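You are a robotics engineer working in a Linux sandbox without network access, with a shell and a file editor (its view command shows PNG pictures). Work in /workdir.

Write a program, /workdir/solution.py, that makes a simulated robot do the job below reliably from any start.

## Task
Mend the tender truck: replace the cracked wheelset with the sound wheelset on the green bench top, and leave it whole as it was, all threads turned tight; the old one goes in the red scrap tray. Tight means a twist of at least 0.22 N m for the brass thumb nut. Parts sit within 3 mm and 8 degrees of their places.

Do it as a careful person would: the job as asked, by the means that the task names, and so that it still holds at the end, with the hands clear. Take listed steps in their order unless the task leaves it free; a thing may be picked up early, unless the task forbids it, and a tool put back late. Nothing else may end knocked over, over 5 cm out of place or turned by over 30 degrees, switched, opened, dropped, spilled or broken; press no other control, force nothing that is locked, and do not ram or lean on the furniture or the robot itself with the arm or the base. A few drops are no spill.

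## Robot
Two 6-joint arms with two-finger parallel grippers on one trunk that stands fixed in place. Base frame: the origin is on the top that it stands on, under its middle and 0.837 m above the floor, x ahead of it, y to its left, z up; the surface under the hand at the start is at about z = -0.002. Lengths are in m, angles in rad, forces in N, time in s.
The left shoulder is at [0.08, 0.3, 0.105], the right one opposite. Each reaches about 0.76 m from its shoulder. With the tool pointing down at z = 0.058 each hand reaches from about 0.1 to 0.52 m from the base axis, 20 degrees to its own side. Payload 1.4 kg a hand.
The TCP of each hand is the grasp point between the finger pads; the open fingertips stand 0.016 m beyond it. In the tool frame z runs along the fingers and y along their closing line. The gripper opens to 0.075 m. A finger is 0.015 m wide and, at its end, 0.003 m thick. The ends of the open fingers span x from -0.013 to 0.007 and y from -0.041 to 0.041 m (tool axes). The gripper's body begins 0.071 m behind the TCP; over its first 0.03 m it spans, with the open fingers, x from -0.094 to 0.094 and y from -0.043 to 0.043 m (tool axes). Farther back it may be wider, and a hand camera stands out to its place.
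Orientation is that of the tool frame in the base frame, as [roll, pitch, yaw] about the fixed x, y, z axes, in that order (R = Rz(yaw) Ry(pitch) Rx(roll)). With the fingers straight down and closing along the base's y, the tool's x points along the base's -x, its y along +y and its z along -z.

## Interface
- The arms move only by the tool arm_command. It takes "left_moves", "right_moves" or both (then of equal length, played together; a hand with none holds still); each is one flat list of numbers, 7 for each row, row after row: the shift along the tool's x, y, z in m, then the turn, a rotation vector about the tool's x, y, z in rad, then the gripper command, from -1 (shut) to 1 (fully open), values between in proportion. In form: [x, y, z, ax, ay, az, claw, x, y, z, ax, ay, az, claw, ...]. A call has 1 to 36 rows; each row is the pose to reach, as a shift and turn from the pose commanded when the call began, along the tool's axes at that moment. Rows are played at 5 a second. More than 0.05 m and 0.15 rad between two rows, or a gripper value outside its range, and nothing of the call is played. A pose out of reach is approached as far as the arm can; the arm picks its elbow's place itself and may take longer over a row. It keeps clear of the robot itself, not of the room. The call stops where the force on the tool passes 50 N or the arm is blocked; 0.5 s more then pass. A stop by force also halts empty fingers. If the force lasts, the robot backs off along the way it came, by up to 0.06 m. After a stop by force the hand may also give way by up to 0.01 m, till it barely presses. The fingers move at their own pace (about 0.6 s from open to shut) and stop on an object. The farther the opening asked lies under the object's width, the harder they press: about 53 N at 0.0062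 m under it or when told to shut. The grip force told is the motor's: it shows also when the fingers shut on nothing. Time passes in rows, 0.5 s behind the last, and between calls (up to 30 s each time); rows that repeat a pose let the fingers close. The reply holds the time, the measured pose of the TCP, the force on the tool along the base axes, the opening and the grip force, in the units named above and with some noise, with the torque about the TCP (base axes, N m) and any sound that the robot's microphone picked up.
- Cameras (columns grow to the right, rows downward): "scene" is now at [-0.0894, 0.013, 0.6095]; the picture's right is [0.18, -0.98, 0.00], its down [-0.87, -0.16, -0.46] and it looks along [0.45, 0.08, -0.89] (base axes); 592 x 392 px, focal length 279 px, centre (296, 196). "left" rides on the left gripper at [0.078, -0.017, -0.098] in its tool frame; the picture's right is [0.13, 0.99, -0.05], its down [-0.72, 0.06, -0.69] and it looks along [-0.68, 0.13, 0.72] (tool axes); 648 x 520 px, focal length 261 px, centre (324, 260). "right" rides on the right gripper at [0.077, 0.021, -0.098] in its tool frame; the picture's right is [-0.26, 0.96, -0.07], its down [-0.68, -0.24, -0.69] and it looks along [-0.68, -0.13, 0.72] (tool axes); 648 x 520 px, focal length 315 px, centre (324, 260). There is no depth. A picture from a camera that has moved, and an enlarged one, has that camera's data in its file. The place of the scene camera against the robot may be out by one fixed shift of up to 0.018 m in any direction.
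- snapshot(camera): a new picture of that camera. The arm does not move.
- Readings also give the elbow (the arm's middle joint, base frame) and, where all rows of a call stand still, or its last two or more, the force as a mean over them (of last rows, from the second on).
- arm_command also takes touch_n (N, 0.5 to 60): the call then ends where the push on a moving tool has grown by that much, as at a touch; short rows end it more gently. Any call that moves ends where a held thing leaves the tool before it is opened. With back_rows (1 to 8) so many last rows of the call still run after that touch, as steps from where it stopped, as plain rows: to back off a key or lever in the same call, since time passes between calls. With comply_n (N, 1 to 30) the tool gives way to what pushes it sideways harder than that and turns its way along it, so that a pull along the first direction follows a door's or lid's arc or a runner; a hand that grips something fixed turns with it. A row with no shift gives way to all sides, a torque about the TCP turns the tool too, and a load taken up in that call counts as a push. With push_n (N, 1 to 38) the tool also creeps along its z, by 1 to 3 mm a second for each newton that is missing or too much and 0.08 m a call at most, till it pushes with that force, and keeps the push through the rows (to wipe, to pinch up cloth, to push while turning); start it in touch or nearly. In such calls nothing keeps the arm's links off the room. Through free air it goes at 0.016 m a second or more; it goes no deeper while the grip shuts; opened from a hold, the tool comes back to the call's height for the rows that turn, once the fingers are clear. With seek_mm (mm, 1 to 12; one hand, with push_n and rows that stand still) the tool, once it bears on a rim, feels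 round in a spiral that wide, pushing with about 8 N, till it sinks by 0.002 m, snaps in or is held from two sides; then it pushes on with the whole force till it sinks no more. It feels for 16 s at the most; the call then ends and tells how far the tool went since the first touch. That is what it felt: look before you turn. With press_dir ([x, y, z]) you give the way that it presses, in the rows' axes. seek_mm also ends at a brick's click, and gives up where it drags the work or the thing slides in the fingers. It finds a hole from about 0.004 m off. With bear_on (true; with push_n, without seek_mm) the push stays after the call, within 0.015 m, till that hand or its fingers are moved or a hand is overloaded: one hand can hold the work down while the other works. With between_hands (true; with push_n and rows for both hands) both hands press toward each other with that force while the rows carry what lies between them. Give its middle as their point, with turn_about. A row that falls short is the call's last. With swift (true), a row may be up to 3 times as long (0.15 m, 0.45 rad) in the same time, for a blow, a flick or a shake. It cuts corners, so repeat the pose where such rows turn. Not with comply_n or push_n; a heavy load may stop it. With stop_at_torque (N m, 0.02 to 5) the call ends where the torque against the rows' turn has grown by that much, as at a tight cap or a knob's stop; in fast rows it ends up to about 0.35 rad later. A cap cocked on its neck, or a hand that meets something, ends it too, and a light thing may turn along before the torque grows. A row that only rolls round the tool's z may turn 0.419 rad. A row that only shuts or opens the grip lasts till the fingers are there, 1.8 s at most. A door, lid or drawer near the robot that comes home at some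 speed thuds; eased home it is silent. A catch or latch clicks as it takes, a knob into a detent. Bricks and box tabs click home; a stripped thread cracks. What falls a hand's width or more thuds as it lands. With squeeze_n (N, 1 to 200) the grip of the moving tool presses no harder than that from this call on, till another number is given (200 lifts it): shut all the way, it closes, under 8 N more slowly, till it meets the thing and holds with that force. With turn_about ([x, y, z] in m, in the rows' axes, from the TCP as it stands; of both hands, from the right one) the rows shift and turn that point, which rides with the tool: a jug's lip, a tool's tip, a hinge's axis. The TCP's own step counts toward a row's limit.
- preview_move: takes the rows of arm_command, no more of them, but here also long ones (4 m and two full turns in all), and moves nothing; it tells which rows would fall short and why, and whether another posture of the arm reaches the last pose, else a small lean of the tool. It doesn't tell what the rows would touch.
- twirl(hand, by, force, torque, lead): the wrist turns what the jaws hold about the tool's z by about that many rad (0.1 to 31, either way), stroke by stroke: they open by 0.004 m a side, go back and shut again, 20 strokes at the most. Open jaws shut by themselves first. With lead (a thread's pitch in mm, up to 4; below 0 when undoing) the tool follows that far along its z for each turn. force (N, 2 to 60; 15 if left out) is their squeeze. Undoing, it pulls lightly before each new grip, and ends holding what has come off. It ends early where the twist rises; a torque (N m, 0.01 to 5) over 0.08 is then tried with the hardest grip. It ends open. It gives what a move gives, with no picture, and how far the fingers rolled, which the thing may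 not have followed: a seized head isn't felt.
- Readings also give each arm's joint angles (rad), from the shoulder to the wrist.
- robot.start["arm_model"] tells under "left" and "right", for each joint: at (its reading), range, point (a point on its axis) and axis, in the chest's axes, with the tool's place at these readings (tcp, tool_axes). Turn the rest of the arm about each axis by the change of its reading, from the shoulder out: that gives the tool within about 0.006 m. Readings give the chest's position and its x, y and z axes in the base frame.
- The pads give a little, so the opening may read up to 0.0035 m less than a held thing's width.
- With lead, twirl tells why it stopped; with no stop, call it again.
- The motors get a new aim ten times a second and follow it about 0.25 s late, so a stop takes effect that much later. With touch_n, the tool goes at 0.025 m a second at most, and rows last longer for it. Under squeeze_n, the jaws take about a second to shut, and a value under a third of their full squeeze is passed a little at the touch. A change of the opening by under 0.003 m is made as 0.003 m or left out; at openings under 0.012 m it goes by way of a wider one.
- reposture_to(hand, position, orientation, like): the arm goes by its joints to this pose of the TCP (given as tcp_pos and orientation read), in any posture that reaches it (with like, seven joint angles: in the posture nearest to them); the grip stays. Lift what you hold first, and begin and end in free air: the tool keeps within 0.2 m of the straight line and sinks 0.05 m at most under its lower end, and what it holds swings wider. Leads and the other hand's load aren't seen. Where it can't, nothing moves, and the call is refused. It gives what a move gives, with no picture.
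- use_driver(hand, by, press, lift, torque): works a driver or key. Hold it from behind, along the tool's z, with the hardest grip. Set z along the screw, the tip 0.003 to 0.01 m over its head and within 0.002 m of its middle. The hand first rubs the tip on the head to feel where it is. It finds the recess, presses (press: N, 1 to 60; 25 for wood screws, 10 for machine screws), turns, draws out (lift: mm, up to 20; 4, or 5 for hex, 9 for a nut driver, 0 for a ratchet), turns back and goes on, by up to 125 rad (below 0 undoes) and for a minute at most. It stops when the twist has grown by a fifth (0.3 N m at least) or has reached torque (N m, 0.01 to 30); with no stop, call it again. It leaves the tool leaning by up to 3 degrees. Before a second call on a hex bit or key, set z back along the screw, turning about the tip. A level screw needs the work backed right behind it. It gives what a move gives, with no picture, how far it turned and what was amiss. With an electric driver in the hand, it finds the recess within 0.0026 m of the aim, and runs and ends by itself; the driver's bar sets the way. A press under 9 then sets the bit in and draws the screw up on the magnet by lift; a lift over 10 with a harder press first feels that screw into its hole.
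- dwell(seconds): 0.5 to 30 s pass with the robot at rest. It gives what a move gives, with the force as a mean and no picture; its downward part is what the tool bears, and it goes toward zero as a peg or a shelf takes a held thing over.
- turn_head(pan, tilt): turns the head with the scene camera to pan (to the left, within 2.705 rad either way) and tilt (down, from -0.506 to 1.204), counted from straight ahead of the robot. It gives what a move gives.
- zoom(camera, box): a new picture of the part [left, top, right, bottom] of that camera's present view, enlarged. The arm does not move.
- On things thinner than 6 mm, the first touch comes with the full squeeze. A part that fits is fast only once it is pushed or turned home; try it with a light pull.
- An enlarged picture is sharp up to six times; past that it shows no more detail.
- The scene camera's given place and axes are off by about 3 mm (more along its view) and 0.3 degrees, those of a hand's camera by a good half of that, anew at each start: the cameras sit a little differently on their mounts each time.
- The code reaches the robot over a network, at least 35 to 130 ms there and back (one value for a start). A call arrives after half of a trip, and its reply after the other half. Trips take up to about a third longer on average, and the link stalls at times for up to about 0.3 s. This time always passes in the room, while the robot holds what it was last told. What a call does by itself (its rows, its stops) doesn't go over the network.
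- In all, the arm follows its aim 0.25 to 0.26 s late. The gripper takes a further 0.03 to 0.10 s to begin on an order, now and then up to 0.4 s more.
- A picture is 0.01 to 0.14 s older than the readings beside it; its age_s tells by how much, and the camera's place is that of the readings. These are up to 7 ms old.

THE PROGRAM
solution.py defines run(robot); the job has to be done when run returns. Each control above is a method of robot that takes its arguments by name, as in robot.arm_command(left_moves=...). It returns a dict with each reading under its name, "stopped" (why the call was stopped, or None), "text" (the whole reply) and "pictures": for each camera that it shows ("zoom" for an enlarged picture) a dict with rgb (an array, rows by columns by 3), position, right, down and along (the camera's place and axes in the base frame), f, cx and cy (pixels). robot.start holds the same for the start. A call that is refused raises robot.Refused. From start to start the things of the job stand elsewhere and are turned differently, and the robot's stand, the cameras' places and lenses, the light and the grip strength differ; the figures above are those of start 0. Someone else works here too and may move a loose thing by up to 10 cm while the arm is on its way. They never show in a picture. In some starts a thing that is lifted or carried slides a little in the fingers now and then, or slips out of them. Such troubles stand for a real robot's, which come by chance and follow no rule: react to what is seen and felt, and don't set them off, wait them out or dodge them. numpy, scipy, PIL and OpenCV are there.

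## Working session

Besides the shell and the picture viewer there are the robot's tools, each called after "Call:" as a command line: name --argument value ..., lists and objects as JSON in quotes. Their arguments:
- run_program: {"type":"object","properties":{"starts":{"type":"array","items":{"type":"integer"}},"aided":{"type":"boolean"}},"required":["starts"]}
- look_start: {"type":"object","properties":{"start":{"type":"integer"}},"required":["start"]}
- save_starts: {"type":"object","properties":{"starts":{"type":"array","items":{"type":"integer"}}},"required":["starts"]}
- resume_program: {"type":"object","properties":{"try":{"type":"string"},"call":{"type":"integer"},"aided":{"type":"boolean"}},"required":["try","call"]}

Start 0 reads:
time: 0.0
left_tcp_pos: [0.3967, 0.2966, 0.1166]
left_orientation: [-3.138, -0.014, -3.141]
left_ft_force: [-0.4, -0.4, -0.3]
left_ft_torque: [0.0, 0.01, 0.02]
left_finger_gap: 0.0751
left_gripper_force: 0.1
left_joint angles: [0.007, 0.44, 0.0, 1.323, 1.395, 1.567, 0.007]
left_elbow: [0.1919, 0.299, 0.3441]
right_tcp_pos: [0.3956, -0.2962, 0.1218]
right_orientation: [3.136, -0.029, -3.142]
right_ft_force: [-0.2, 0.6, -0.7]
right_ft_torque: [-0.01, 0.01, -0.01]
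right_finger_gap: 0.0751
right_gripper_force: 0.1
right_joint angles: [0.007, 0.452, 0.0, 1.286, 1.433, 1.566, 0.007]
right_elbow: [0.195, -0.2991, 0.343]
chest position: [0.0001, 0.0002, 0.105]
chest axes: [[1.0, 0.0, 0.0], [0.0, 1.0, 0.0], [0.0, 0.0, 1.0]]
head pan, tilt: [0.183, 1.094]
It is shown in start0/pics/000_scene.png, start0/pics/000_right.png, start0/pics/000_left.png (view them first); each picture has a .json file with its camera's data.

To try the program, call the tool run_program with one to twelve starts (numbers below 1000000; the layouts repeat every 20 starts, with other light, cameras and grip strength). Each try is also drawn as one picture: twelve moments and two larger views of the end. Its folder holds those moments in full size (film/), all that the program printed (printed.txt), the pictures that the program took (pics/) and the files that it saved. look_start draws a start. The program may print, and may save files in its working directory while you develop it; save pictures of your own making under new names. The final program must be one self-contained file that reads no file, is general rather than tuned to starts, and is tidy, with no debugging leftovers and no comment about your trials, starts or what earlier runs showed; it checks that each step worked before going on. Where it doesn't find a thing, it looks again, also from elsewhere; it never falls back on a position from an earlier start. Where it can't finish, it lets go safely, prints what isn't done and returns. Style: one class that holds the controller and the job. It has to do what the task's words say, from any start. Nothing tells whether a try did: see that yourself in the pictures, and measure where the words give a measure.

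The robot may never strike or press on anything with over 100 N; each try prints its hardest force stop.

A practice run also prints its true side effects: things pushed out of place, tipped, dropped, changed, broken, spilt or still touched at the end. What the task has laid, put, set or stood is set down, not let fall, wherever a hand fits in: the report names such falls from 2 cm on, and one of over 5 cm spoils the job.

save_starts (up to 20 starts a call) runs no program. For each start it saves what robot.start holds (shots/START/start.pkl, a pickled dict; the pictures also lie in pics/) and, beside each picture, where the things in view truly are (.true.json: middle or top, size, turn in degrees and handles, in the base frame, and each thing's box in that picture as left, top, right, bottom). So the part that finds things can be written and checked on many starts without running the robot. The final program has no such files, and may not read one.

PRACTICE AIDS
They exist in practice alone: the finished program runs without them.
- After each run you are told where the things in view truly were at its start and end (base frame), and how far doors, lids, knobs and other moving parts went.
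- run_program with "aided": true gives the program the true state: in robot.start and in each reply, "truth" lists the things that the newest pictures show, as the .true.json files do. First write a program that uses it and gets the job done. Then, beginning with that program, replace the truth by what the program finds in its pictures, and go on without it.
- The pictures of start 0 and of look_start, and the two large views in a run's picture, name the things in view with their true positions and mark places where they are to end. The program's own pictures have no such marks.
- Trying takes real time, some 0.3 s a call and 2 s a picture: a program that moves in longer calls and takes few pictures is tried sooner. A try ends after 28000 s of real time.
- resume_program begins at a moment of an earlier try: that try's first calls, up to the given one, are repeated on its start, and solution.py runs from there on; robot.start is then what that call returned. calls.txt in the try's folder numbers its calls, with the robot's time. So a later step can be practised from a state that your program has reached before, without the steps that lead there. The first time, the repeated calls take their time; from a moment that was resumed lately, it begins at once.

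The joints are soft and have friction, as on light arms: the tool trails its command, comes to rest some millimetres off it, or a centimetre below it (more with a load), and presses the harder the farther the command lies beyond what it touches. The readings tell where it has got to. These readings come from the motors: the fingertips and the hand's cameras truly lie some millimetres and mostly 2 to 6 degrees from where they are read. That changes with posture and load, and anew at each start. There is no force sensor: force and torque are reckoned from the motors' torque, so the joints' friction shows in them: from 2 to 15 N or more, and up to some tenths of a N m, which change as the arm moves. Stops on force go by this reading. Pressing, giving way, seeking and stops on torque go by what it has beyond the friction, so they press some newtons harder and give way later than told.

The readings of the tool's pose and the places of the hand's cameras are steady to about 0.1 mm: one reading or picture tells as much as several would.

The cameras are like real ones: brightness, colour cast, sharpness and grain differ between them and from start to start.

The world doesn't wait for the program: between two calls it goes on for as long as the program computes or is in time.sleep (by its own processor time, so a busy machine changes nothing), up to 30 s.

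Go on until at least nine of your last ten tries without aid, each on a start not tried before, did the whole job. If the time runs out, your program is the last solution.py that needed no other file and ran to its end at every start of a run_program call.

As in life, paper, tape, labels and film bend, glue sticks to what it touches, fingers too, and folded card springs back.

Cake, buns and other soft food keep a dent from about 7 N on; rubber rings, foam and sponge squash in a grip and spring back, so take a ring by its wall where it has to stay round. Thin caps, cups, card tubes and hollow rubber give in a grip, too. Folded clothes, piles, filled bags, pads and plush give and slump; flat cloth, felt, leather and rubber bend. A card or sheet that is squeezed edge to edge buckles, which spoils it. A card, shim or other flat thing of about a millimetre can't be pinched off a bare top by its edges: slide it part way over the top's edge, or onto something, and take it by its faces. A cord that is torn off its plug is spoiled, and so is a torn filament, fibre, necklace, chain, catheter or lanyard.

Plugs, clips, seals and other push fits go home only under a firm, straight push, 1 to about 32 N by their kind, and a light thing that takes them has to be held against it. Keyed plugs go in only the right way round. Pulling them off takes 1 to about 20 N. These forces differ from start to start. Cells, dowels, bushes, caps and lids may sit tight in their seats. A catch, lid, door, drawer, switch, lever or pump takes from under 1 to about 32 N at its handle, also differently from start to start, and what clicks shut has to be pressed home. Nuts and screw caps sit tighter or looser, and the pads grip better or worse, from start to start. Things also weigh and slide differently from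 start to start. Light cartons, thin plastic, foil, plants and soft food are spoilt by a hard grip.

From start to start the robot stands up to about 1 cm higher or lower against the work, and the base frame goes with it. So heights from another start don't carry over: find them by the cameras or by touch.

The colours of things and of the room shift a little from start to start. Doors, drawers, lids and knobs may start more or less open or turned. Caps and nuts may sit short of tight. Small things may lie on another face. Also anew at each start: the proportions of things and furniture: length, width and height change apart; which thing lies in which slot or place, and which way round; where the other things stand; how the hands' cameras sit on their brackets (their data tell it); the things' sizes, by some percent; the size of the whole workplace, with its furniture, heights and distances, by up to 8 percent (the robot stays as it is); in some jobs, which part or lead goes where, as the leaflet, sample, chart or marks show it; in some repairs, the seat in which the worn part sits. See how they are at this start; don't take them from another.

```bash
cd /workdir; ls -laR . | head -50; for f in start0/pics/*.json; do echo $f; cat $f; echo; done; nproc; free -g; python3 -V
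```

```text
.:
total 16
drwxr-xr-x  4 agent agent 4096 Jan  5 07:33 .
drwxr-xr-x 22 root  root  4096 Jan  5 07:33 ..
drwxr-xr-x  2 agent agent 4096 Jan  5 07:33 pics
drwxr-xr-x  3 agent agent 4096 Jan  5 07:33 start0

./pics:
total 8
drwxr-xr-x 2 agent agent 4096 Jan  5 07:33 .
drwxr-xr-x 4 agent agent 4096 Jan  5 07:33 ..

./start0:
total 12
drwxr-xr-x 3 agent agent 4096 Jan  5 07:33 .
drwxr-xr-x 4 agent agent 4096 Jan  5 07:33 ..
drwxr-xr-x 2 agent agent 4096 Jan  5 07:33 pics

./start0/pics:
total 1288
drwxr-xr-x 2 agent agent   4096 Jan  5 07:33 .
drwxr-xr-x 3 agent agent   4096 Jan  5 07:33 ..
-rw-r--r-- 1 agent agent    194 Jan  1  1970 000_left.json
-rw-r--r-- 1 agent agent 494441 Jan  1  1970 000_left.png
-rw-r--r-- 1 agent agent    199 Jan  1  1970 000_right.json
-rw-r--r-- 1 agent agent 463132 Jan  1  1970 000_right.png
-rw-r--r-- 1 agent agent    198 Jan  1  1970 000_scene.json
-rw-r--r-- 1 agent agent 331831 Jan  1  1970 000_scene.png
start0/pics/000_left.json
{"position": [0.3201, 0.2802, 0.2158], "right": [-0.1308, 0.9901, 0.051], "down": [0.7334, 0.062, 0.677], "along": [0.6671, 0.126, -0.7343], "f": 260.9, "cx": 324.0, "cy": 260.0, "age_s": 0.025}
start0/pics/000_right.json
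{"position": [0.3217, -0.2754, 0.2215], "right": [0.2682, 0.9608, 0.0709], "down": [0.7043, -0.2458, 0.666], "along": [0.6573, -0.1286, -0.7425], "f": 315.4, "cx": 324.0, "cy": 260.0, "age_s": 0.046}
start0/pics/000_scene.json
{"position": [-0.0894, 0.013, 0.6095], "right": [0.1821, -0.9833, 0.0], "down": [-0.8734, -0.1618, -0.4593], "along": [0.4516, 0.0836, -0.8883], "f": 278.6, "cx": 296.0, "cy": 196.0, "age_s": 0.044}
2
               total        used        free      shared  buff/cache   available
Mem:               3           0           3           0           0           3
Swap:              0           0           0
Python 3.13.15
```

View /workdir/start0/pics/000_scene.png

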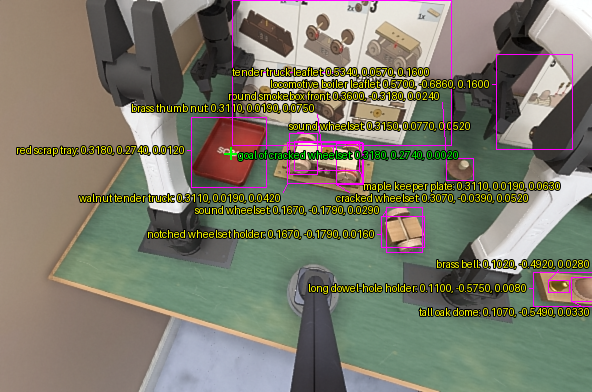

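View /workdir/start0/pics/000_right.png

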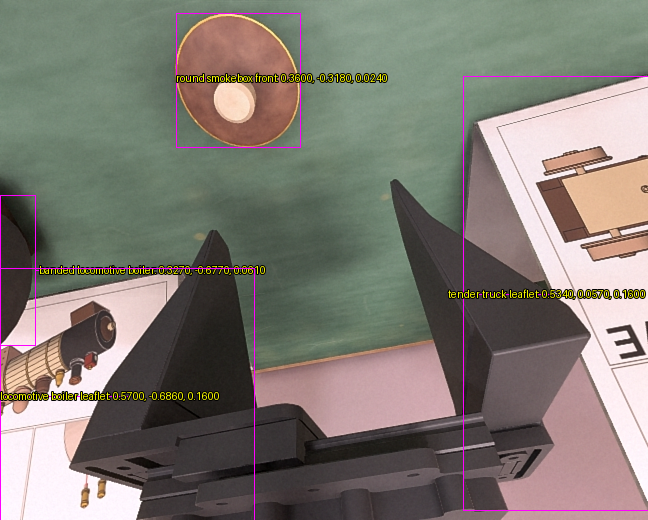

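View /workdir/start0/pics/000_left.png

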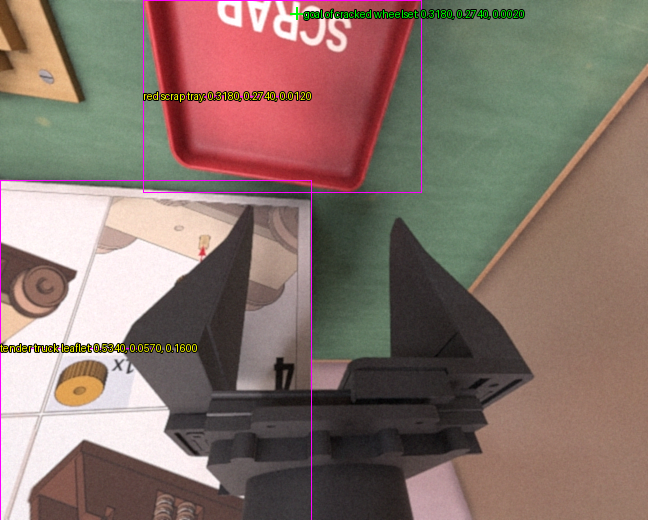

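Call:
save_starts --starts '[0,1,2,3,4,5,6,7,8,9,10,11,12,13,14,15,16,17,18,19]'

```text
shots/0: start.pkl, pics/000_scene.true.json, pics/000_right.true.json, pics/000_left.true.json
shots/1: start.pkl, pics/000_scene.true.json, pics/000_right.true.json, pics/000_left.true.json
shots/2: start.pkl, pics/000_scene.true.json, pics/000_right.true.json, pics/000_left.true.json
shots/3: start.pkl, pics/000_scene.true.json, pics/000_right.true.json, pics/000_left.true.json
shots/4: start.pkl, pics/000_scene.true.json, pics/000_right.true.json, pics/000_left.true.json
shots/5: start.pkl, pics/000_scene.true.json, pics/000_right.true.json, pics/000_left.true.json
shots/6: start.pkl, pics/000_scene.true.json, pics/000_right.true.json, pics/000_left.true.json
shots/7: start.pkl, pics/000_scene.true.json, pics/000_right.true.json, pics/000_left.true.json
shots/8: start.pkl, pics/000_scene.true.json, pics/000_right.true.json, pics/000_left.true.json
shots/9: start.pkl, pics/000_scene.true.json, pics/000_right.true.json, pics/000_left.true.json
shots/10: start.pkl, pics/000_scene.true.json, pics/000_right.true.json, pics/000_left.true.json
shots/11: start.pkl, pics/000_scene.true.json, pics/000_right.true.json, pics/000_left.true.json
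shots/12: start.pkl, pics/000_scene.true.json, pics/000_right.true.json, pics/000_left.true.json
shots/13: start.pkl, pics/000_scene.true.json, pics/000_right.true.json, pics/000_left.true.json
shots/14: start.pkl, pics/000_scene.true.json, pics/000_right.true.json, pics/000_left.true.json
shots/15: start.pkl, pics/000_scene.true.json, pics/000_right.true.json, pics/000_left.true.json
shots/16: start.pkl, pics/000_scene.true.json, pics/000_right.true.json, pics/000_left.true.json
shots/17: start.pkl, pics/000_scene.true.json, pics/000_right.true.json, pics/000_left.true.json
shots/18: start.pkl, pics/000_scene.true.json, pics/000_right.true.json, pics/000_left.true.json
shots/19: start.pkl, pics/000_scene.true.json, pics/000_right.true.json, pics/000_left.true.json
```

Call:
look_start --start 1

```text
time: 0.0
left_tcp_pos: [0.3982, 0.2964, 0.1161]
left_orientation: [-3.137, -0.011, 3.14]
left_ft_force: [0.7, -0.7, 0.3]
left_ft_torque: [0.04, 0.0, -0.01]
left_finger_gap: 0.0751
left_gripper_force: 0.0
left_joint angles: [0.007, 0.442, 0.0, 1.319, 1.389, 1.566, 0.005]
left_elbow: [0.1931, 0.2988, 0.3442]
right_tcp_pos: [0.3967, -0.2959, 0.1214]
right_orientation: [3.135, -0.024, -3.14]
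right_ft_force: [0.4, -0.4, 0.6]
right_ft_torque: [0.01, 0.03, -0.01]
right_finger_gap: 0.0751
right_gripper_force: 0.1
right_joint angles: [0.009, 0.452, 0.0, 1.288, 1.426, 1.564, 0.005]
right_elbow: [0.1951, -0.2989, 0.3431]
chest position: [0.0, -0.0, 0.1049]
chest axes: [[1.0, 0.0, 0.0], [0.0, 1.0, 0.0], [0.0, 0.0, 1.0]]
head pan, tilt: [-0.126, 0.874]
pictures: runs/002_start1/pics/000_scene.png, runs/002_start1/pics/000_right.png, runs/002_start1/pics/000_left.png
```

```bash
cd /workdir; ls; ls shots/0 shots/0/pics; cat shots/0/pics/000_scene.true.json; python3 -c "
import pickle
d=pickle.load(open('shots/0/start.pkl','rb'))
for k,v in d.items():
    if k=='pictures':
        for c,p in v.items(): print(c,{a:(b.shape if hasattr(b,'shape') else b) for a,b in p.items()})
    else: print(k,repr(v))
"
```

```text
pics
runs
shots
start0
shots/0:
pics
start.pkl

shots/0/pics:
000_left.json
000_left.png
000_left.true.json
000_right.json
000_right.png
000_right.true.json
000_scene.json
000_scene.png
000_scene.true.json
{"time_s": 0.0, "things": [{"name": "sound wheelset", "centre": [0.315, 0.077, 0.052], "size": [0.054, 0.09, 0.054], "yaw": -94.0, "tilt": 0, "foot_top_z": [0.025, 0.079], "box": [289, 133, 317, 174]}, {"name": "sound wheelset", "centre": [0.167, -0.179, 0.029], "size": [0.054, 0.09, 0.054], "yaw": -68.0, "tilt": 12, "foot_top_z": [-0.003, 0.061], "box": [386, 207, 422, 252]}, {"name": "maple keeper plate", "centre": [0.311, 0.019, 0.063], "size": [0.15, 0.049, 0.01], "yaw": -94.0, "tilt": 0, "foot_top_z": [0.058, 0.067], "box": [294, 141, 359, 170]}, {"name": "brass thumb nut", "centre": [0.311, 0.019, 0.075], "size": [0.028, 0.028, 0.016], "yaw": -94.0, "tilt": 0, "foot_top_z": [0.067, 0.083], "box": [321, 146, 333, 158]}, {"name": "cracked wheelset", "centre":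 [0.307, -0.039, 0.052], "size": [0.054, 0.09, 0.054], "yaw": -94.0, "tilt": 0, "foot_top_z": [0.025, 0.079], "box": [336, 143, 363, 184]}, {"name": "red scrap tray", "top": [0.318, 0.274, 0.002], "size": [0.136, 0.182], "yaw": -96.0}, {"name": "round smokebox front", "centre": [0.36, -0.318, 0.024], "size": [0.064, 0.064, 0.053], "yaw": -81.0, "tilt": 0, "foot_top_z": [-0.002, 0.051], "box": [446, 158, 473, 180]}, {"name": "red scrap tray", "centre": [0.318, 0.274, 0.012], "size": [0.142, 0.189, 0.028], "yaw": -96.0, "tilt": 0, "foot_top_z": [-0.002, 0.026], "box": [191, 117, 266, 187]}, {"name": "tender truck leaflet", "centre": [0.534, 0.057, 0.16], "size": [0.475, 0.201, 0.324], "yaw": -91.0, "tilt": 0, "foot_top_z": [-0.002, 0.322], "box": [232, 0, 451, 145]}, {"name": "notched wheelset holder", "centre": [0.167, -0.179, 0.016], "size": [0.075, 0.047, 0.036], "yaw": -68.0, "tilt": 0, "foot_top_z": [-0.002, 0.034], "box": [381, 216, 424, 247]}, {"name": "walnut tender truck", "centre": [0.311, 0.019, 0.042], "size": [0.188, 0.053, 0.072], "yaw": -94.0, "tilt": 0, "foot_top_z": [0.006, 0.078], "box": [287, 142, 362, 183]}, {"name": "brass bell", "centre": [0.102, -0.492, 0.028], "size": [0.023, 0.023, 0.047], "yaw": -85.0, "tilt": 0, "foot_top_z": [0.005, 0.051], "box": [548, 280, 569, 292]}, {"name": "tall oak dome", "centre": [0.107, -0.549, 0.033], "size": [0.045, 0.045, 0.056], "yaw": -85.0, "tilt": 0, "foot_top_z": [0.005, 0.061], "box": [571, 277, 592, 301]}, {"name": "banded locomotive boiler", "centre": [0.327, -0.677, 0.061], "size": [0.372, 0.096, 0.126], "yaw": -115.0, "tilt": 0, "foot_top_z": [-0.002, 0.124]}, {"name": "long dowel-hole holder", "centre": [0.11, -0.575, 0.008], "size": [0.207, 0.058, 0.019], "yaw": -85.0, "tilt": 0, "foot_top_z": [-0.002, 0.017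], "box": [533, 272, 592, 306]}, {"name": "locomotive boiler leaflet", "centre": [0.57, -0.686, 0.16], "size": [0.475, 0.201, 0.324], "yaw": -94.0, "tilt": 0, "foot_top_z": [-0.002, 0.322], "box": [496, 54, 572, 149]}]}stopped None
text 'time: 0.0\nleft_tcp_pos: [0.3967, 0.2966, 0.1166]\nleft_orientation: [-3.138, -0.014, -3.141]\nleft_ft_force: [-0.4, -0.4, -0.3]\nleft_ft_torque: [0.0, 0.01, 0.02]\nleft_finger_gap: 0.0751\nleft_gripper_force: 0.1\nleft_joint angles: [0.007, 0.44, 0.0, 1.323, 1.395, 1.567, 0.007]\nleft_elbow: [0.1919, 0.299, 0.3441]\nright_tcp_pos: [0.3956, -0.2962, 0.1218]\nright_orientation: [3.136, -0.029, -3.142]\nright_ft_force: [-0.2, 0.6, -0.7]\nright_ft_torque: [-0.01, 0.01, -0.01]\nright_finger_gap: 0.0751\nright_gripper_force: 0.1\nright_joint angles: [0.007, 0.452, 0.0, 1.286, 1.433, 1.566, 0.007]\nright_elbow: [0.195, -0.2991, 0.343]\nchest position: [0.0001, 0.0002, 0.105]\nchest axes: [[1.0, 0.0, 0.0], [0.0, 1.0, 0.0], [0.0, 0.0, 1.0]]\nhead pan, tilt: [0.183, 1.094]'
time 0.0
left_tcp_pos [0.3967, 0.2966, 0.1166]
left_orientation [-3.138, -0.014, -3.141]
left_ft_force [-0.4, -0.4, -0.3]
left_ft_torque [0.0, 0.01, 0.02]
left_finger_gap 0.0751
left_gripper_force 0.1
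left_joint angles [0.007, 0.44, 0.0, 1.323, 1.395, 1.567, 0.007]
left_elbow [0.1919, 0.299, 0.3441]
right_tcp_pos [0.3956, -0.2962, 0.1218]
right_orientation [3.136, -0.029, -3.142]
right_ft_force [-0.2, 0.6, -0.7]
right_ft_torque [-0.01, 0.01, -0.01]
right_finger_gap 0.0751
right_gripper_force 0.1
right_joint angles [0.007, 0.452, 0.0, 1.286, 1.433, 1.566, 0.007]
right_elbow [0.195, -0.2991, 0.343]
chest position [0.0001, 0.0002, 0.105]
chest axes [[1.0, 0.0, 0.0], [0.0, 1.0, 0.0], [0.0, 0.0, 1.0]]
head pan, tilt [0.183, 1.094]
scene {'position': (3,), 'right': (3,), 'down': (3,), 'along': (3,), 'f': 278.6, 'cx': 296.0, 'cy': 196.0, 'age_s': 0.044, 'rgb': (392, 592, 3)}
right {'position': (3,), 'right': (3,), 'down': (3,), 'along': (3,), 'f': 315.4, 'cx': 324.0, 'cy': 260.0, 'age_s': 0.046, 'rgb': (520, 648, 3)}
left {'position': (3,), 'right': (3,), 'down': (3,), 'along': (3,), 'f': 260.9, 'cx': 324.0, 'cy': 260.0, 'age_s': 0.025, 'rgb': (520, 648, 3)}
arm_model {'left': {'at': [0.00716, 0.43982, 0.00017, 1.32244, 1.39399, 1.56748, 0.00768], 'range': [[-2.58309, 3.01942], [-1.53589, 2.05949], [0.0, 0.0], [0.03491, 3.05433], [-1.53589, 1.53589], [0.03491, 3.10669], [-2.05949, 2.05949]], 'point': [[0.06, 0.3, -0.0409], [0.08, 0.2998, 0.0], [0.08, 0.2998, 0.0], [0.1924, 0.299, 0.2389], [0.4444, 0.2972, 0.2512], [0.4828, 0.297, 0.1766], [0.4427, 0.2971, 0.1419]], 'axis': [[0.0, 0.0, -1.0], [0.0072, 1.0, 0.0], [0.0, 0.0, 0.0], [0.0072, 1.0, 0.0], [0.0072, 1.0, 0.0], [0.9999, -0.0072, -0.0147], [0.0148, 0.0032, 0.9999]], 'slides': [False, False, False, False, False, False, False], 'tcp': [0.3968, 0.2967, 0.0116], 'tool_axes': [[-0.9999, -0.0005, 0.0148], [-0.0006, 1.0, -0.0032], [-0.0148, -0.0032, -0.9999]]}, 'right': {'at': [0.00768, 0.45204, 0.0, 1.28683, 1.43257, 1.56556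, 0.00733], 'range': [[-2.58309, 3.01942], [-1.53589, 2.05949], [0.0, 0.0], [0.03491, 3.05433], [-1.53589, 1.53589], [0.03491, 3.10669], [-2.05949, 2.05949]], 'point': [[0.06, -0.3, -0.0409], [0.08, -0.2998, 0.0], [0.08, -0.2998, 0.0], [0.1953, -0.2989, 0.2375], [0.4469, -0.297, 0.2557], [0.4842, -0.2968, 0.1806], [0.4436, -0.2969, 0.1464]], 'axis': [[0.0, 0.0, 1.0], [-0.0076, 1.0, 0.0], [0.0, 0.0, 0.0], [-0.0076, 1.0, 0.0], [-0.0076, 1.0, 0.0], [-0.9995, -0.0076, 0.0299], [-0.0299, 0.005, -0.9995]], 'slides': [False, False, False, False, False, False, False], 'tcp': [0.3957, -0.2963, 0.0168], 'tool_axes': [[-0.9996, -0.0004, 0.0299], [-0.0002, 1.0, 0.005], [-0.0299, 0.005, -0.9995]]}}
```

View /workdir/runs/002_start1/pics/000_scene.png

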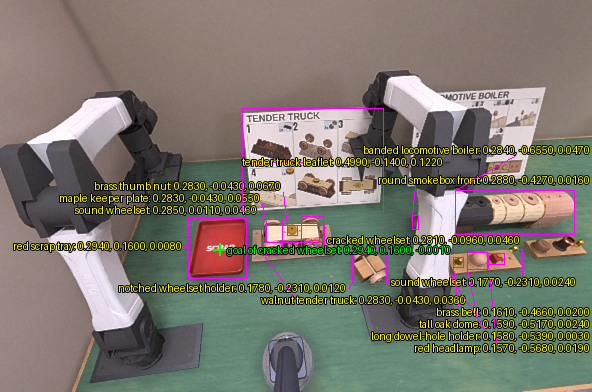

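```bash
cd /workdir; mkdir -p dev; cat > dev/table.py <<'E'
import json,pickle,numpy as np,cv2
ims=[]
for s in range(20):
    T={}
    for c in ['scene','left','right']:
        for t in json.load(open(f'shots/{s}/pics/000_{c}.true.json'))['things']:
            k=(t['name'],tuple(t.get('centre',t.get('top'))))
            T[k]=t
    d=pickle.load(open(f'shots/{s}/start.pkl','rb'))
    print('==',s,d['head pan, tilt'],[ (c,p['f'],p['rgb'].shape) for c,p in d['pictures'].items()], d['pictures']['scene']['position'])
    for k,t in sorted(T.items()):
        if any(w in k[0] for w in ['wheelset','keeper','nut','tray','truck']):
            print('  ',k[0].ljust(26),k[1],t['size'],t['yaw'],t.get('tilt'),t.get('foot_top_z'))
    ims.append(d['pictures']['scene']['rgb'])
for j in range(0,20,6):
    sub=ims[j:j+6]
    while len(sub)<6: sub.append(np.zeros_like(ims[0]))
    m=np.vstack([np.hstack(sub[i:i+3]) for i in (0,3)])
    cv2.imwrite(f'dev/m{j}.png',m[...,::-1])
E
python3 dev/table.py
```

```text
== 0 [0.183, 1.094] [('scene', 278.6, (392, 592, 3)), ('right', 315.4, (520, 648, 3)), ('left', 260.9, (520, 648, 3))] [-0.0894  0.013   0.6095]
   brass thumb nut            (0.311, 0.019, 0.075) [0.028, 0.028, 0.016] -94.0 0 [0.067, 0.083]
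   cracked wheelset           (0.307, -0.039, 0.052) [0.054, 0.09, 0.054] -94.0 0 [0.025, 0.079]
   maple keeper plate         (0.311, 0.019, 0.063) [0.15, 0.049, 0.01] -94.0 0 [0.058, 0.067]
   notched wheelset holder    (0.167, -0.179, 0.016) [0.075, 0.047, 0.036] -68.0 0 [-0.002, 0.034]
   red scrap tray             (0.318, 0.274, 0.002) [0.136, 0.182] -96.0 None None
   red scrap tray             (0.318, 0.274, 0.012) [0.142, 0.189, 0.028] -96.0 0 [-0.002, 0.026]
   sound wheelset             (0.167, -0.179, 0.029) [0.054, 0.09, 0.054] -68.0 12 [-0.003, 0.061]
   sound wheelset             (0.315, 0.077, 0.052) [0.054, 0.09, 0.054] -94.0 0 [0.025, 0.079]
   tender truck leaflet       (0.534, 0.057, 0.16) [0.475, 0.201, 0.324] -91.0 0 [-0.002, 0.322]
   walnut tender truck        (0.311, 0.019, 0.042) [0.188, 0.053, 0.072] -94.0 0 [0.006, 0.078]
== 1 [-0.126, 0.874] [('scene', 250.9, (392, 592, 3)), ('right', 308.9, (520, 648, 3)), ('left', 298.9, (520, 648, 3))] [-0.0723 -0.0111  0.6272]
   brass thumb nut            (0.283, -0.043, 0.067) [0.026, 0.026, 0.015] -92.0 0 [0.06, 0.074]
   cracked wheelset           (0.281, -0.096, 0.046) [0.05, 0.083, 0.05] -92.0 0 [0.021, 0.071]
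   maple keeper plate         (0.283, -0.043, 0.055) [0.138, 0.045, 0.009] -92.0 0 [0.051, 0.06]
   notched wheelset holder    (0.178, -0.231, 0.012) [0.069, 0.044, 0.034] -71.0 0 [-0.005, 0.029]
   red scrap tray             (0.294, 0.16, -0.001) [0.132, 0.16] -93.0 None None
   red scrap tray             (0.294, 0.16, 0.008) [0.138, 0.166, 0.025] -93.0 0 [-0.005, 0.02]
   sound wheelset             (0.177, -0.231, 0.024) [0.05, 0.083, 0.05] -71.0 11 [-0.005, 0.053]
   sound wheelset             (0.285, 0.011, 0.046) [0.05, 0.083, 0.05] -92.0 0 [0.021, 0.071]
   tender truck leaflet       (0.499, -0.14, 0.122) [0.408, 0.195, 0.253] -93.0 0 [-0.005, 0.248]
   walnut tender truck        (0.283, -0.043, 0.036) [0.174, 0.049, 0.066] -92.0 0 [0.003, 0.07]
== 2 [-0.178, 1.126] [('scene', 274.2, (392, 592, 3)), ('right', 309.8, (520, 648, 3)), ('left', 300.6, (520, 648, 3))] [-0.0921 -0.0122  0.6072]
   brass thumb nut            (0.334, -0.037, 0.073) [0.027, 0.027, 0.016] -89.0 0 [0.066, 0.081]
   cracked wheelset           (0.335, -0.093, 0.051) [0.052, 0.087, 0.052] -89.0 0 [0.025, 0.077]
   maple keeper plate         (0.334, -0.037, 0.061) [0.145, 0.048, 0.009] -89.0 0 [0.056, 0.066]
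   notched wheelset holder    (0.362, -0.201, 0.016) [0.072, 0.045, 0.035] -69.0 0 [-0.002, 0.034]
   red scrap tray             (0.327, 0.206, 0.003) [0.132, 0.184] -94.0 None None
   red scrap tray             (0.327, 0.206, 0.012) [0.138, 0.19, 0.028] -94.0 0 [-0.002, 0.026]
   sound wheelset             (0.332, 0.019, 0.051) [0.052, 0.087, 0.052] -89.0 0 [0.025, 0.077]
   sound wheelset             (0.362, -0.201, 0.028) [0.052, 0.087, 0.052] -69.0 11 [-0.002, 0.059]
   tender truck leaflet       (0.571, -0.025, 0.153) [0.413, 0.187, 0.309] -78.0 0 [-0.002, 0.307]
   walnut tender truck        (0.334, -0.037, 0.041) [0.182, 0.052, 0.069] -89.0 0 [0.007, 0.076]
== 3 [0.079, 1.005] [('scene', 266.8, (392, 592, 3)), ('right', 282.4, (520, 648, 3)), ('left', 313.5, (520, 648, 3))] [-0.0813  0.0062  0.6162]
   brass thumb nut            (0.307, -0.033, 0.066) [0.027, 0.027, 0.015] -94.0 0 [0.058, 0.074]
   cracked wheelset           (0.303, -0.089, 0.044) [0.052, 0.087, 0.052] -94.0 0 [0.018, 0.07]
   maple keeper plate         (0.307, -0.033, 0.054) [0.144, 0.047, 0.009] -94.0 0 [0.049, 0.058]
   notched wheelset holder    (0.243, -0.244, 0.009) [0.072, 0.045, 0.035] -121.0 0 [-0.008, 0.027]
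   red scrap tray             (0.331, 0.203, -0.004) [0.148, 0.178] -95.0 None None
   red scrap tray             (0.331, 0.203, 0.005) [0.155, 0.184, 0.027] -95.0 0 [-0.008, 0.018]
   sound wheelset             (0.243, -0.245, 0.021) [0.052, 0.087, 0.052] 59.0 12 [-0.009, 0.052]
   sound wheelset             (0.311, 0.022, 0.044) [0.052, 0.087, 0.052] -94.0 0 [0.018, 0.07]
   tender truck leaflet       (0.569, -0.077, 0.112) [0.452, 0.192, 0.24] -98.0 0 [-0.008, 0.231]
   walnut tender truck        (0.307, -0.033, 0.034) [0.181, 0.051, 0.069] -94.0 0 [0.0, 0.069]
== 4 [-0.286, 1.201] [('scene', 230.2, (392, 592, 3)), ('right', 291.1, (520, 648, 3)), ('left', 274.3, (520, 648, 3))] [-0.1001 -0.0177  0.6024]
   brass thumb nut            (0.254, -0.026, 0.068) [0.026, 0.026, 0.015] -89.0 0 [0.061, 0.076]
   cracked wheelset           (0.255, -0.079, 0.047) [0.05, 0.084, 0.05] -89.0 0 [0.022, 0.072]
   maple keeper plate         (0.254, -0.026, 0.056) [0.139, 0.046, 0.009] -89.0 0 [0.052, 0.061]
   notched wheelset holder    (0.219, -0.216, 0.013) [0.069, 0.044, 0.034] -108.0 0 [-0.004, 0.03]
   red scrap tray             (0.234, 0.202, 0.0) [0.13, 0.158] -79.0 None None
   red scrap tray             (0.234, 0.202, 0.008) [0.136, 0.164, 0.022] -79.0 0 [-0.004, 0.019]
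   sound wheelset             (0.219, -0.216, 0.025) [0.05, 0.084, 0.05] 72.0 0 [0.0, 0.05]
   sound wheelset             (0.253, 0.028, 0.047) [0.05, 0.084, 0.05] -89.0 0 [0.022, 0.072]
   tender truck leaflet       (0.464, -0.092, 0.12) [0.413, 0.192, 0.246] -90.0 0 [-0.004, 0.243]
   walnut tender truck        (0.254, -0.026, 0.038) [0.174, 0.05, 0.066] -89.0 0 [0.004, 0.071]
== 5 [-0.035, 0.892] [('scene', 220.7, (392, 592, 3)), ('right', 274.2, (520, 648, 3)), ('left', 277.1, (520, 648, 3))] [-0.0727 -0.0031  0.6256]
   brass thumb nut            (0.259, 0.016, 0.075) [0.027, 0.027, 0.016] -88.0 0 [0.067, 0.082]
   cracked wheelset           (0.26, -0.04, 0.052) [0.052, 0.087, 0.052] -88.0 0 [0.026, 0.078]
   maple keeper plate         (0.259, 0.016, 0.062) [0.145, 0.048, 0.009] -88.0 0 [0.058, 0.067]
   notched wheelset holder    (0.175, -0.186, 0.017) [0.072, 0.046, 0.035] -71.0 0 [0.0, 0.035]
   red scrap tray             (0.268, 0.244, 0.003) [0.143, 0.158] -89.0 None None
   red scrap tray             (0.268, 0.244, 0.011) [0.149, 0.164, 0.023] -89.0 0 [0.0, 0.023]
   sound wheelset             (0.175, -0.185, 0.03) [0.052, 0.087, 0.052] -71.0 11 [-0.001, 0.061]
   sound wheelset             (0.257, 0.072, 0.052) [0.052, 0.087, 0.052] -88.0 0 [0.026, 0.078]
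   tender truck leaflet       (0.506, 0.077, 0.128) [0.449, 0.203, 0.258] -83.0 0 [0.0, 0.257]
   walnut tender truck        (0.259, 0.016, 0.043) [0.182, 0.052, 0.069] -88.0 0 [0.008, 0.077]
== 6 [0.206, 0.904] [('scene', 263.4, (392, 592, 3)), ('right', 282.2, (520, 648, 3)), ('left', 279.0, (520, 648, 3))] [-0.0754  0.0177  0.6246]
   brass thumb nut            (0.341, -0.028, 0.067) [0.026, 0.026, 0.015] -85.0 0 [0.059, 0.074]
   cracked wheelset           (0.346, -0.081, 0.045) [0.05, 0.084, 0.05] -85.0 0 [0.02, 0.07]
   maple keeper plate         (0.341, -0.028, 0.055) [0.139, 0.046, 0.009] -85.0 0 [0.05, 0.059]
   notched wheelset holder    (0.229, -0.105, 0.012) [0.069, 0.044, 0.034] -109.0 0 [-0.005, 0.029]
   red scrap tray             (0.314, 0.196, -0.001) [0.125, 0.147] -86.0 None None
   red scrap tray             (0.314, 0.196, 0.009) [0.131, 0.153, 0.028] -86.0 0 [-0.005, 0.022]
   sound wheelset             (0.23, -0.105, 0.024) [0.05, 0.084, 0.05] 71.0 11 [-0.006, 0.053]
   sound wheelset             (0.336, 0.025, 0.045) [0.05, 0.084, 0.05] -85.0 0 [0.02, 0.07]
   tender truck leaflet       (0.588, -0.063, 0.122) [0.441, 0.193, 0.254] -88.0 0 [-0.005, 0.249]
   walnut tender truck        (0.341, -0.028, 0.036) [0.174, 0.05, 0.066] -85.0 0 [0.003, 0.069]
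== 7 [-0.066, 0.977] [('scene', 220.6, (392, 592, 3)), ('right', 319.2, (520, 648, 3)), ('left', 311.8, (520, 648, 3))] [-0.079  -0.0053  0.6184]
   brass thumb nut            (0.253, 0.007, 0.064) [0.025, 0.025, 0.014] -88.0 0 [0.056, 0.071]
   cracked wheelset           (0.255, -0.045, 0.043) [0.049, 0.082, 0.049] -88.0 0 [0.018, 0.067]
   maple keeper plate         (0.253, 0.007, 0.052) [0.135, 0.044, 0.009] -88.0 0 [0.048, 0.056]
   notched wheelset holder    (0.174, -0.194, 0.01) [0.068, 0.042, 0.033] -75.0 0 [-0.006, 0.027]
   red scrap tray             (0.23, 0.224, -0.002) [0.134, 0.153] -91.0 None None
   red scrap tray             (0.23, 0.224, 0.007) [0.14, 0.159, 0.026] -91.0 0 [-0.006, 0.02]
   sound wheelset             (0.174, -0.194, 0.022) [0.049, 0.082, 0.049] 105.0 0 [-0.003, 0.046]
   sound wheelset             (0.251, 0.06, 0.043) [0.049, 0.082, 0.049] -88.0 0 [0.018, 0.067]
   tender truck leaflet       (0.472, -0.045, 0.116) [0.39, 0.18, 0.244] -83.0 0 [-0.006, 0.238]
   walnut tender truck        (0.253, 0.007, 0.034) [0.17, 0.048, 0.065] -88.0 0 [0.001, 0.066]
== 8 [0.209, 1.033] [('scene', 305.7, (392, 592, 3)), ('right', 285.0, (520, 648, 3)), ('left', 314.9, (520, 648, 3))] [-0.0849  0.0159  0.6141]
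   brass thumb nut            (0.295, 0.081, 0.07) [0.026, 0.026, 0.015] -84.0 0 [0.063, 0.078]
   cracked wheelset           (0.301, 0.028, 0.049) [0.05, 0.083, 0.05] -84.0 0 [0.024, 0.074]
   maple keeper plate         (0.295, 0.081, 0.058) [0.138, 0.045, 0.009] -84.0 0 [0.054, 0.063]
   red scrap tray             (0.279, 0.277, 0.002) [0.12, 0.157] -87.0 None None
   red scrap tray             (0.279, 0.277, 0.01) [0.126, 0.163, 0.022] -87.0 0 [-0.001, 0.021]
   sound wheelset             (0.163, -0.105, 0.027) [0.05, 0.083, 0.05] 85.0 0 [0.002, 0.052]
   sound wheelset             (0.29, 0.134, 0.049) [0.05, 0.083, 0.05] -84.0 0 [0.024, 0.074]
   tender truck leaflet       (0.489, 0.224, 0.11) [0.362, 0.179, 0.223] -79.0 0 [-0.001, 0.222]
   walnut tender truck        (0.295, 0.081, 0.04) [0.174, 0.049, 0.066] -84.0 0 [0.007, 0.073]
== 9 [-0.005, 1.059] [('scene', 250.8, (392, 592, 3)), ('right', 288.2, (520, 648, 3)), ('left', 319.4, (520, 648, 3))] [-8.530e-02 -4.000e-04  6.121e-01]
   brass thumb nut            (0.304, 0.0, 0.072) [0.027, 0.027, 0.015] -88.0 0 [0.064, 0.08]
   cracked wheelset           (0.306, -0.055, 0.05) [0.052, 0.087, 0.052] -88.0 0 [0.024, 0.076]
   maple keeper plate         (0.304, 0.0, 0.06) [0.144, 0.047, 0.009] -88.0 0 [0.055, 0.064]
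   notched wheelset holder    (0.228, -0.248, 0.015) [0.072, 0.045, 0.035] -119.0 0 [-0.002, 0.033]
   red scrap tray             (0.291, 0.232, 0.002) [0.149, 0.166] -88.0 None None
   red scrap tray             (0.291, 0.232, 0.012) [0.156, 0.172, 0.029] -88.0 0 [-0.002, 0.027]
   sound wheelset             (0.228, -0.247, 0.027) [0.052, 0.087, 0.052] -119.0 11 [-0.003, 0.058]
   sound wheelset             (0.302, 0.056, 0.05) [0.052, 0.087, 0.052] -88.0 0 [0.024, 0.076]
   tender truck leaflet       (0.537, 0.005, 0.139) [0.444, 0.2, 0.283] -79.0 0 [-0.002, 0.281]
   walnut tender truck        (0.304, 0.0, 0.04) [0.181, 0.052, 0.069] -88.0 0 [0.006, 0.075]
== 10 [0.045, 0.969] [('scene', 268.2, (392, 592, 3)), ('right', 281.6, (520, 648, 3)), ('left', 269.8, (520, 648, 3))] [-0.0782  0.0037  0.6192]
   brass thumb nut            (0.35, 0.014, 0.078) [0.028, 0.028, 0.016] -86.0 0 [0.07, 0.086]
   cracked wheelset           (0.354, -0.044, 0.055) [0.054, 0.091, 0.054] -86.0 0 [0.027, 0.082]
   maple keeper plate         (0.35, 0.014, 0.065) [0.151, 0.05, 0.01] -86.0 0 [0.06, 0.07]
   notched wheelset holder    (0.351, -0.252, 0.018) [0.075, 0.047, 0.037] -112.0 0 [0.0, 0.037]
   red scrap tray             (0.315, 0.256, 0.004) [0.15, 0.191] -86.0 None None
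   red scrap tray             (0.315, 0.256, 0.013) [0.156, 0.198, 0.027] -86.0 0 [0.0, 0.027]
   sound wheelset             (0.345, 0.072, 0.055) [0.054, 0.091, 0.054] -86.0 0 [0.027, 0.082]
   sound wheelset             (0.352, -0.251, 0.031) [0.054, 0.091, 0.054] -112.0 11 [-0.001, 0.063]
   tender truck leaflet       (0.611, -0.057, 0.138) [0.488, 0.218, 0.277] -88.0 0 [0.0, 0.277]
   walnut tender truck        (0.35, 0.014, 0.045) [0.19, 0.054, 0.072] -86.0 0 [0.009, 0.081]
== 11 [0.094, 1.047] [('scene', 245.0, (392, 592, 3)), ('right', 317.7, (520, 648, 3)), ('left', 301.2, (520, 648, 3))] [-0.0848  0.0071  0.6129]
   brass thumb nut            (0.275, -0.028, 0.066) [0.026, 0.026, 0.015] -84.0 0 [0.059, 0.073]
   cracked wheelset           (0.28, -0.081, 0.045) [0.05, 0.084, 0.05] -84.0 0 [0.02, 0.07]
   maple keeper plate         (0.275, -0.028, 0.054) [0.139, 0.046, 0.009] -84.0 0 [0.05, 0.059]
   notched wheelset holder    (0.297, -0.22, 0.011) [0.069, 0.044, 0.034] -122.0 0 [-0.006, 0.028]
   red scrap tray             (0.256, 0.199, -0.002) [0.125, 0.152] -93.0 None None
   red scrap tray             (0.256, 0.199, 0.006) [0.131, 0.157, 0.024] -93.0 0 [-0.006, 0.018]
   sound wheelset             (0.27, 0.025, 0.045) [0.05, 0.084, 0.05] -84.0 0 [0.02, 0.07]
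   sound wheelset             (0.298, -0.22, 0.023) [0.05, 0.084, 0.05] -122.0 11 [-0.007, 0.053]
   tender truck leaflet       (0.511, -0.02, 0.123) [0.425, 0.193, 0.258] -91.0 0 [-0.006, 0.252]
   walnut tender truck        (0.275, -0.028, 0.035) [0.174, 0.05, 0.066] -84.0 0 [0.002, 0.068]
== 12 [0.134, 0.908] [('scene', 277.6, (392, 592, 3)), ('right', 272.1, (520, 648, 3)), ('left', 304.6, (520, 648, 3))] [-0.0746  0.0116  0.6243]
   brass thumb nut            (0.315, 0.018, 0.07) [0.028, 0.028, 0.016] -88.0 0 [0.062, 0.078]
   cracked wheelset           (0.318, -0.04, 0.047) [0.054, 0.09, 0.054] -88.0 0 [0.02, 0.074]
   maple keeper plate         (0.315, 0.018, 0.057) [0.15, 0.049, 0.01] -88.0 0 [0.052, 0.062]
   notched wheelset holder    (0.361, -0.213, 0.01) [0.075, 0.047, 0.036] -80.0 0 [-0.008, 0.029]
   red scrap tray             (0.303, 0.245, -0.004) [0.139, 0.174] -88.0 None None
   red scrap tray             (0.303, 0.245, 0.005) [0.145, 0.18, 0.026] -88.0 0 [-0.008, 0.018]
   sound wheelset             (0.313, 0.075, 0.047) [0.054, 0.09, 0.054] -88.0 0 [0.02, 0.074]
   sound wheelset             (0.361, -0.212, 0.023) [0.054, 0.09, 0.054] 100.0 12 [-0.009, 0.055]
   tender truck leaflet       (0.543, 0.053, 0.13) [0.474, 0.218, 0.276] -85.0 0 [-0.008, 0.268]
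   walnut tender truck        (0.315, 0.018, 0.037) [0.188, 0.054, 0.072] -88.0 0 [0.001, 0.072]
== 13 [-0.14, 1.065] [('scene', 224.1, (392, 592, 3)), ('right', 264.2, (520, 648, 3)), ('left', 318.7, (520, 648, 3))] [-0.0864 -0.0104  0.6117]
   brass thumb nut            (0.204, -0.09, 0.075) [0.028, 0.028, 0.016] -93.0 0 [0.066, 0.083]
   cracked wheelset           (0.2, -0.148, 0.051) [0.054, 0.091, 0.054] -93.0 0 [0.024, 0.078]
   maple keeper plate         (0.204, -0.09, 0.062) [0.15, 0.049, 0.01] -93.0 0 [0.057, 0.066]
   notched wheelset holder    (0.254, -0.319, 0.015) [0.075, 0.047, 0.037] -63.0 0 [-0.003, 0.033]
   red scrap tray             (0.223, 0.16, 0.001) [0.135, 0.175] -81.0 None None
   red scrap tray             (0.223, 0.16, 0.011) [0.141, 0.181, 0.028] -81.0 0 [-0.003, 0.025]
   sound wheelset             (0.207, -0.032, 0.051) [0.054, 0.091, 0.054] -93.0 0 [0.024, 0.078]
   sound wheelset             (0.253, -0.319, 0.028) [0.054, 0.091, 0.054] -63.0 11 [-0.004, 0.06]
   tender truck leaflet       (0.464, -0.151, 0.154) [0.486, 0.213, 0.316] -96.0 0 [-0.003, 0.312]
   walnut tender truck        (0.204, -0.09, 0.041) [0.189, 0.054, 0.072] -93.0 0 [0.005, 0.077]
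== 14 [-0.145, 1.134] [('scene', 241.9, (392, 592, 3)), ('right', 262.5, (520, 648, 3)), ('left', 327.6, (520, 648, 3))] [-0.0923 -0.0099  0.6068]
   brass thumb nut            (0.348, 0.001, 0.074) [0.027, 0.027, 0.016] -95.0 0 [0.066, 0.082]
   cracked wheelset           (0.342, -0.056, 0.051) [0.053, 0.089, 0.053] -95.0 0 [0.024, 0.078]
   maple keeper plate         (0.348, 0.001, 0.061) [0.148, 0.048, 0.009] -95.0 0 [0.056, 0.066]
   notched wheelset holder    (0.24, -0.175, 0.015) [0.074, 0.046, 0.036] -60.0 0 [-0.003, 0.033]
   red scrap tray             (0.381, 0.236, 0.002) [0.138, 0.179] -103.0 None None
   red scrap tray             (0.381, 0.236, 0.012) [0.144, 0.185, 0.029] -103.0 0 [-0.003, 0.027]
   sound wheelset             (0.24, -0.174, 0.028) [0.053, 0.089, 0.053] -60.0 11 [-0.003, 0.059]
   sound wheelset             (0.353, 0.058, 0.051) [0.053, 0.089, 0.053] -95.0 0 [0.024, 0.078]
   tender truck leaflet       (0.597, 0.11, 0.136) [0.46, 0.194, 0.277] -104.0 0 [-0.003, 0.275]
   walnut tender truck        (0.348, 0.001, 0.041) [0.186, 0.053, 0.071] -95.0 0 [0.006, 0.077]
== 15 [0.188, 1.08] [('scene', 268.6, (392, 592, 3)), ('right', 324.2, (520, 648, 3)), ('left', 265.5, (520, 648, 3))] [-0.0885  0.0137  0.6105]
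   brass thumb nut            (0.247, 0.022, 0.064) [0.025, 0.025, 0.015] -91.0 0 [0.057, 0.071]
   cracked wheelset           (0.246, -0.03, 0.043) [0.049, 0.082, 0.049] -91.0 0 [0.018, 0.068]
   maple keeper plate         (0.247, 0.022, 0.052) [0.136, 0.045, 0.009] -91.0 0 [0.048, 0.057]
   notched wheelset holder    (0.291, -0.199, 0.01) [0.068, 0.043, 0.033] -87.0 0 [-0.006, 0.027]
   red scrap tray             (0.237, 0.249, -0.003) [0.136, 0.163] -87.0 None None
   red scrap tray             (0.237, 0.249, 0.005) [0.142, 0.168, 0.024] -87.0 0 [-0.006, 0.017]
   sound wheelset             (0.247, 0.075, 0.043) [0.049, 0.082, 0.049] -91.0 0 [0.018, 0.068]
   sound wheelset             (0.291, -0.199, 0.022) [0.049, 0.082, 0.049] 93.0 0 [-0.003, 0.046]
   tender truck leaflet       (0.483, 0.049, 0.114) [0.39, 0.179, 0.241] -90.0 0 [-0.006, 0.234]
   walnut tender truck        (0.247, 0.022, 0.034) [0.171, 0.049, 0.065] -91.0 0 [0.001, 0.066]
== 16 [0.04, 1.086] [('scene', 258.0, (392, 592, 3)), ('right', 315.2, (520, 648, 3)), ('left', 319.2, (520, 648, 3))] [-0.0876  0.0029  0.6101]
   brass thumb nut            (0.284, -0.046, 0.072) [0.027, 0.027, 0.016] -86.0 0 [0.064, 0.08]
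   cracked wheelset           (0.288, -0.103, 0.05) [0.053, 0.089, 0.053] -86.0 0 [0.023, 0.076]
   maple keeper plate         (0.284, -0.046, 0.06) [0.148, 0.049, 0.009] -86.0 0 [0.055, 0.065]
   notched wheelset holder    (0.164, -0.164, 0.014) [0.074, 0.046, 0.036] -50.0 0 [-0.004, 0.032]
   red scrap tray             (0.235, 0.198, 0.0) [0.141, 0.165] -77.0 None None
   red scrap tray             (0.235, 0.198, 0.008) [0.147, 0.171, 0.024] -77.0 0 [-0.004, 0.02]
   sound wheelset             (0.164, -0.164, 0.027) [0.053, 0.089, 0.053] -50.0 11 [-0.005, 0.058]
   sound wheelset             (0.279, 0.011, 0.05) [0.053, 0.089, 0.053] -86.0 0 [0.023, 0.076]
   tender truck leaflet       (0.528, 0.025, 0.139) [0.445, 0.214, 0.286] -86.0 0 [-0.004, 0.282]
   walnut tender truck        (0.284, -0.046, 0.04) [0.186, 0.053, 0.071] -86.0 0 [0.004, 0.075]
== 17 [-0.318, 0.995] [('scene', 254.5, (392, 592, 3)), ('right', 319.5, (520, 648, 3)), ('left', 319.7, (520, 648, 3))] [-0.0842 -0.025   0.617 ]
   brass thumb nut            (0.333, -0.093, 0.071) [0.027, 0.027, 0.016] -90.0 0 [0.063, 0.079]
   cracked wheelset           (0.332, -0.15, 0.048) [0.053, 0.089, 0.053] -90.0 0 [0.022, 0.075]
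   maple keeper plate         (0.333, -0.093, 0.058) [0.147, 0.048, 0.009] -90.0 0 [0.054, 0.063]
   notched wheelset holder    (0.346, -0.335, 0.013) [0.074, 0.046, 0.036] -61.0 0 [-0.005, 0.031]
   red scrap tray             (0.332, 0.148, -0.001) [0.151, 0.16] -89.0 None None
   red scrap tray             (0.332, 0.148, 0.009) [0.158, 0.166, 0.027] -89.0 0 [-0.005, 0.022]
   sound wheelset             (0.333, -0.036, 0.048) [0.053, 0.089, 0.053] -90.0 0 [0.022, 0.075]
   sound wheelset             (0.346, -0.336, 0.025) [0.053, 0.089, 0.053] -61.0 12 [-0.006, 0.057]
   tender truck leaflet       (0.599, -0.198, 0.129) [0.43, 0.213, 0.269] -84.0 0 [-0.005, 0.264]
   walnut tender truck        (0.333, -0.093, 0.039) [0.185, 0.053, 0.07] -90.0 0 [0.003, 0.074]
== 18 [-0.072, 0.932] [('scene', 234.6, (392, 592, 3)), ('right', 270.6, (520, 648, 3)), ('left', 294.3, (520, 648, 3))] [-0.0758 -0.006   0.6222]
   brass thumb nut            (0.341, 0.006, 0.076) [0.028, 0.028, 0.016] -84.0 0 [0.068, 0.084]
   cracked wheelset           (0.347, -0.052, 0.053) [0.054, 0.09, 0.054] -84.0 0 [0.026, 0.08]
   maple keeper plate         (0.341, 0.006, 0.063) [0.15, 0.049, 0.01] -84.0 0 [0.058, 0.068]
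   notched wheelset holder    (0.265, -0.188, 0.016) [0.075, 0.047, 0.036] -56.0 0 [-0.002, 0.035]
   red scrap tray             (0.309, 0.253, 0.002) [0.144, 0.173] -88.0 None None
   red scrap tray             (0.309, 0.253, 0.012) [0.15, 0.179, 0.027] -88.0 0 [-0.002, 0.025]
   sound wheelset             (0.265, -0.187, 0.029) [0.054, 0.09, 0.054] -56.0 11 [-0.002, 0.061]
   sound wheelset             (0.334, 0.063, 0.053) [0.054, 0.09, 0.054] -84.0 0 [0.026, 0.08]
   tender truck leaflet       (0.585, 0.088, 0.131) [0.422, 0.209, 0.265] -71.0 0 [-0.002, 0.263]
   walnut tender truck        (0.341, 0.006, 0.043) [0.188, 0.053, 0.072] -84.0 0 [0.007, 0.078]
== 19 [-0.133, 1.044] [('scene', 293.1, (392, 592, 3)), ('right', 264.2, (520, 648, 3)), ('left', 295.6, (520, 648, 3))] [-0.0847 -0.01    0.6132]
   brass thumb nut            (0.32, -0.061, 0.066) [0.027, 0.027, 0.015] -91.0 0 [0.058, 0.074]
   cracked wheelset           (0.319, -0.117, 0.044) [0.052, 0.087, 0.052] -91.0 0 [0.018, 0.07]
   maple keeper plate         (0.32, -0.061, 0.054) [0.144, 0.047, 0.009] -91.0 0 [0.049, 0.058]
   notched wheelset holder    (0.169, -0.191, 0.009) [0.072, 0.045, 0.035] -72.0 0 [-0.009, 0.026]
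   red scrap tray             (0.299, 0.175, -0.005) [0.134, 0.166] -91.0 None None
   red scrap tray             (0.299, 0.175, 0.004) [0.14, 0.172, 0.025] -91.0 0 [-0.009, 0.016]
   sound wheelset             (0.169, -0.19, 0.021) [0.052, 0.087, 0.052] -72.0 11 [-0.009, 0.052]
   sound wheelset             (0.321, -0.006, 0.044) [0.052, 0.087, 0.052] -91.0 0 [0.018, 0.07]
   tender truck leaflet       (0.592, -0.163, 0.114) [0.463, 0.201, 0.245] -92.0 0 [-0.009, 0.236]
   walnut tender truck        (0.32, -0.061, 0.034) [0.181, 0.052, 0.069] -91.0 0 [0.0, 0.069]
```

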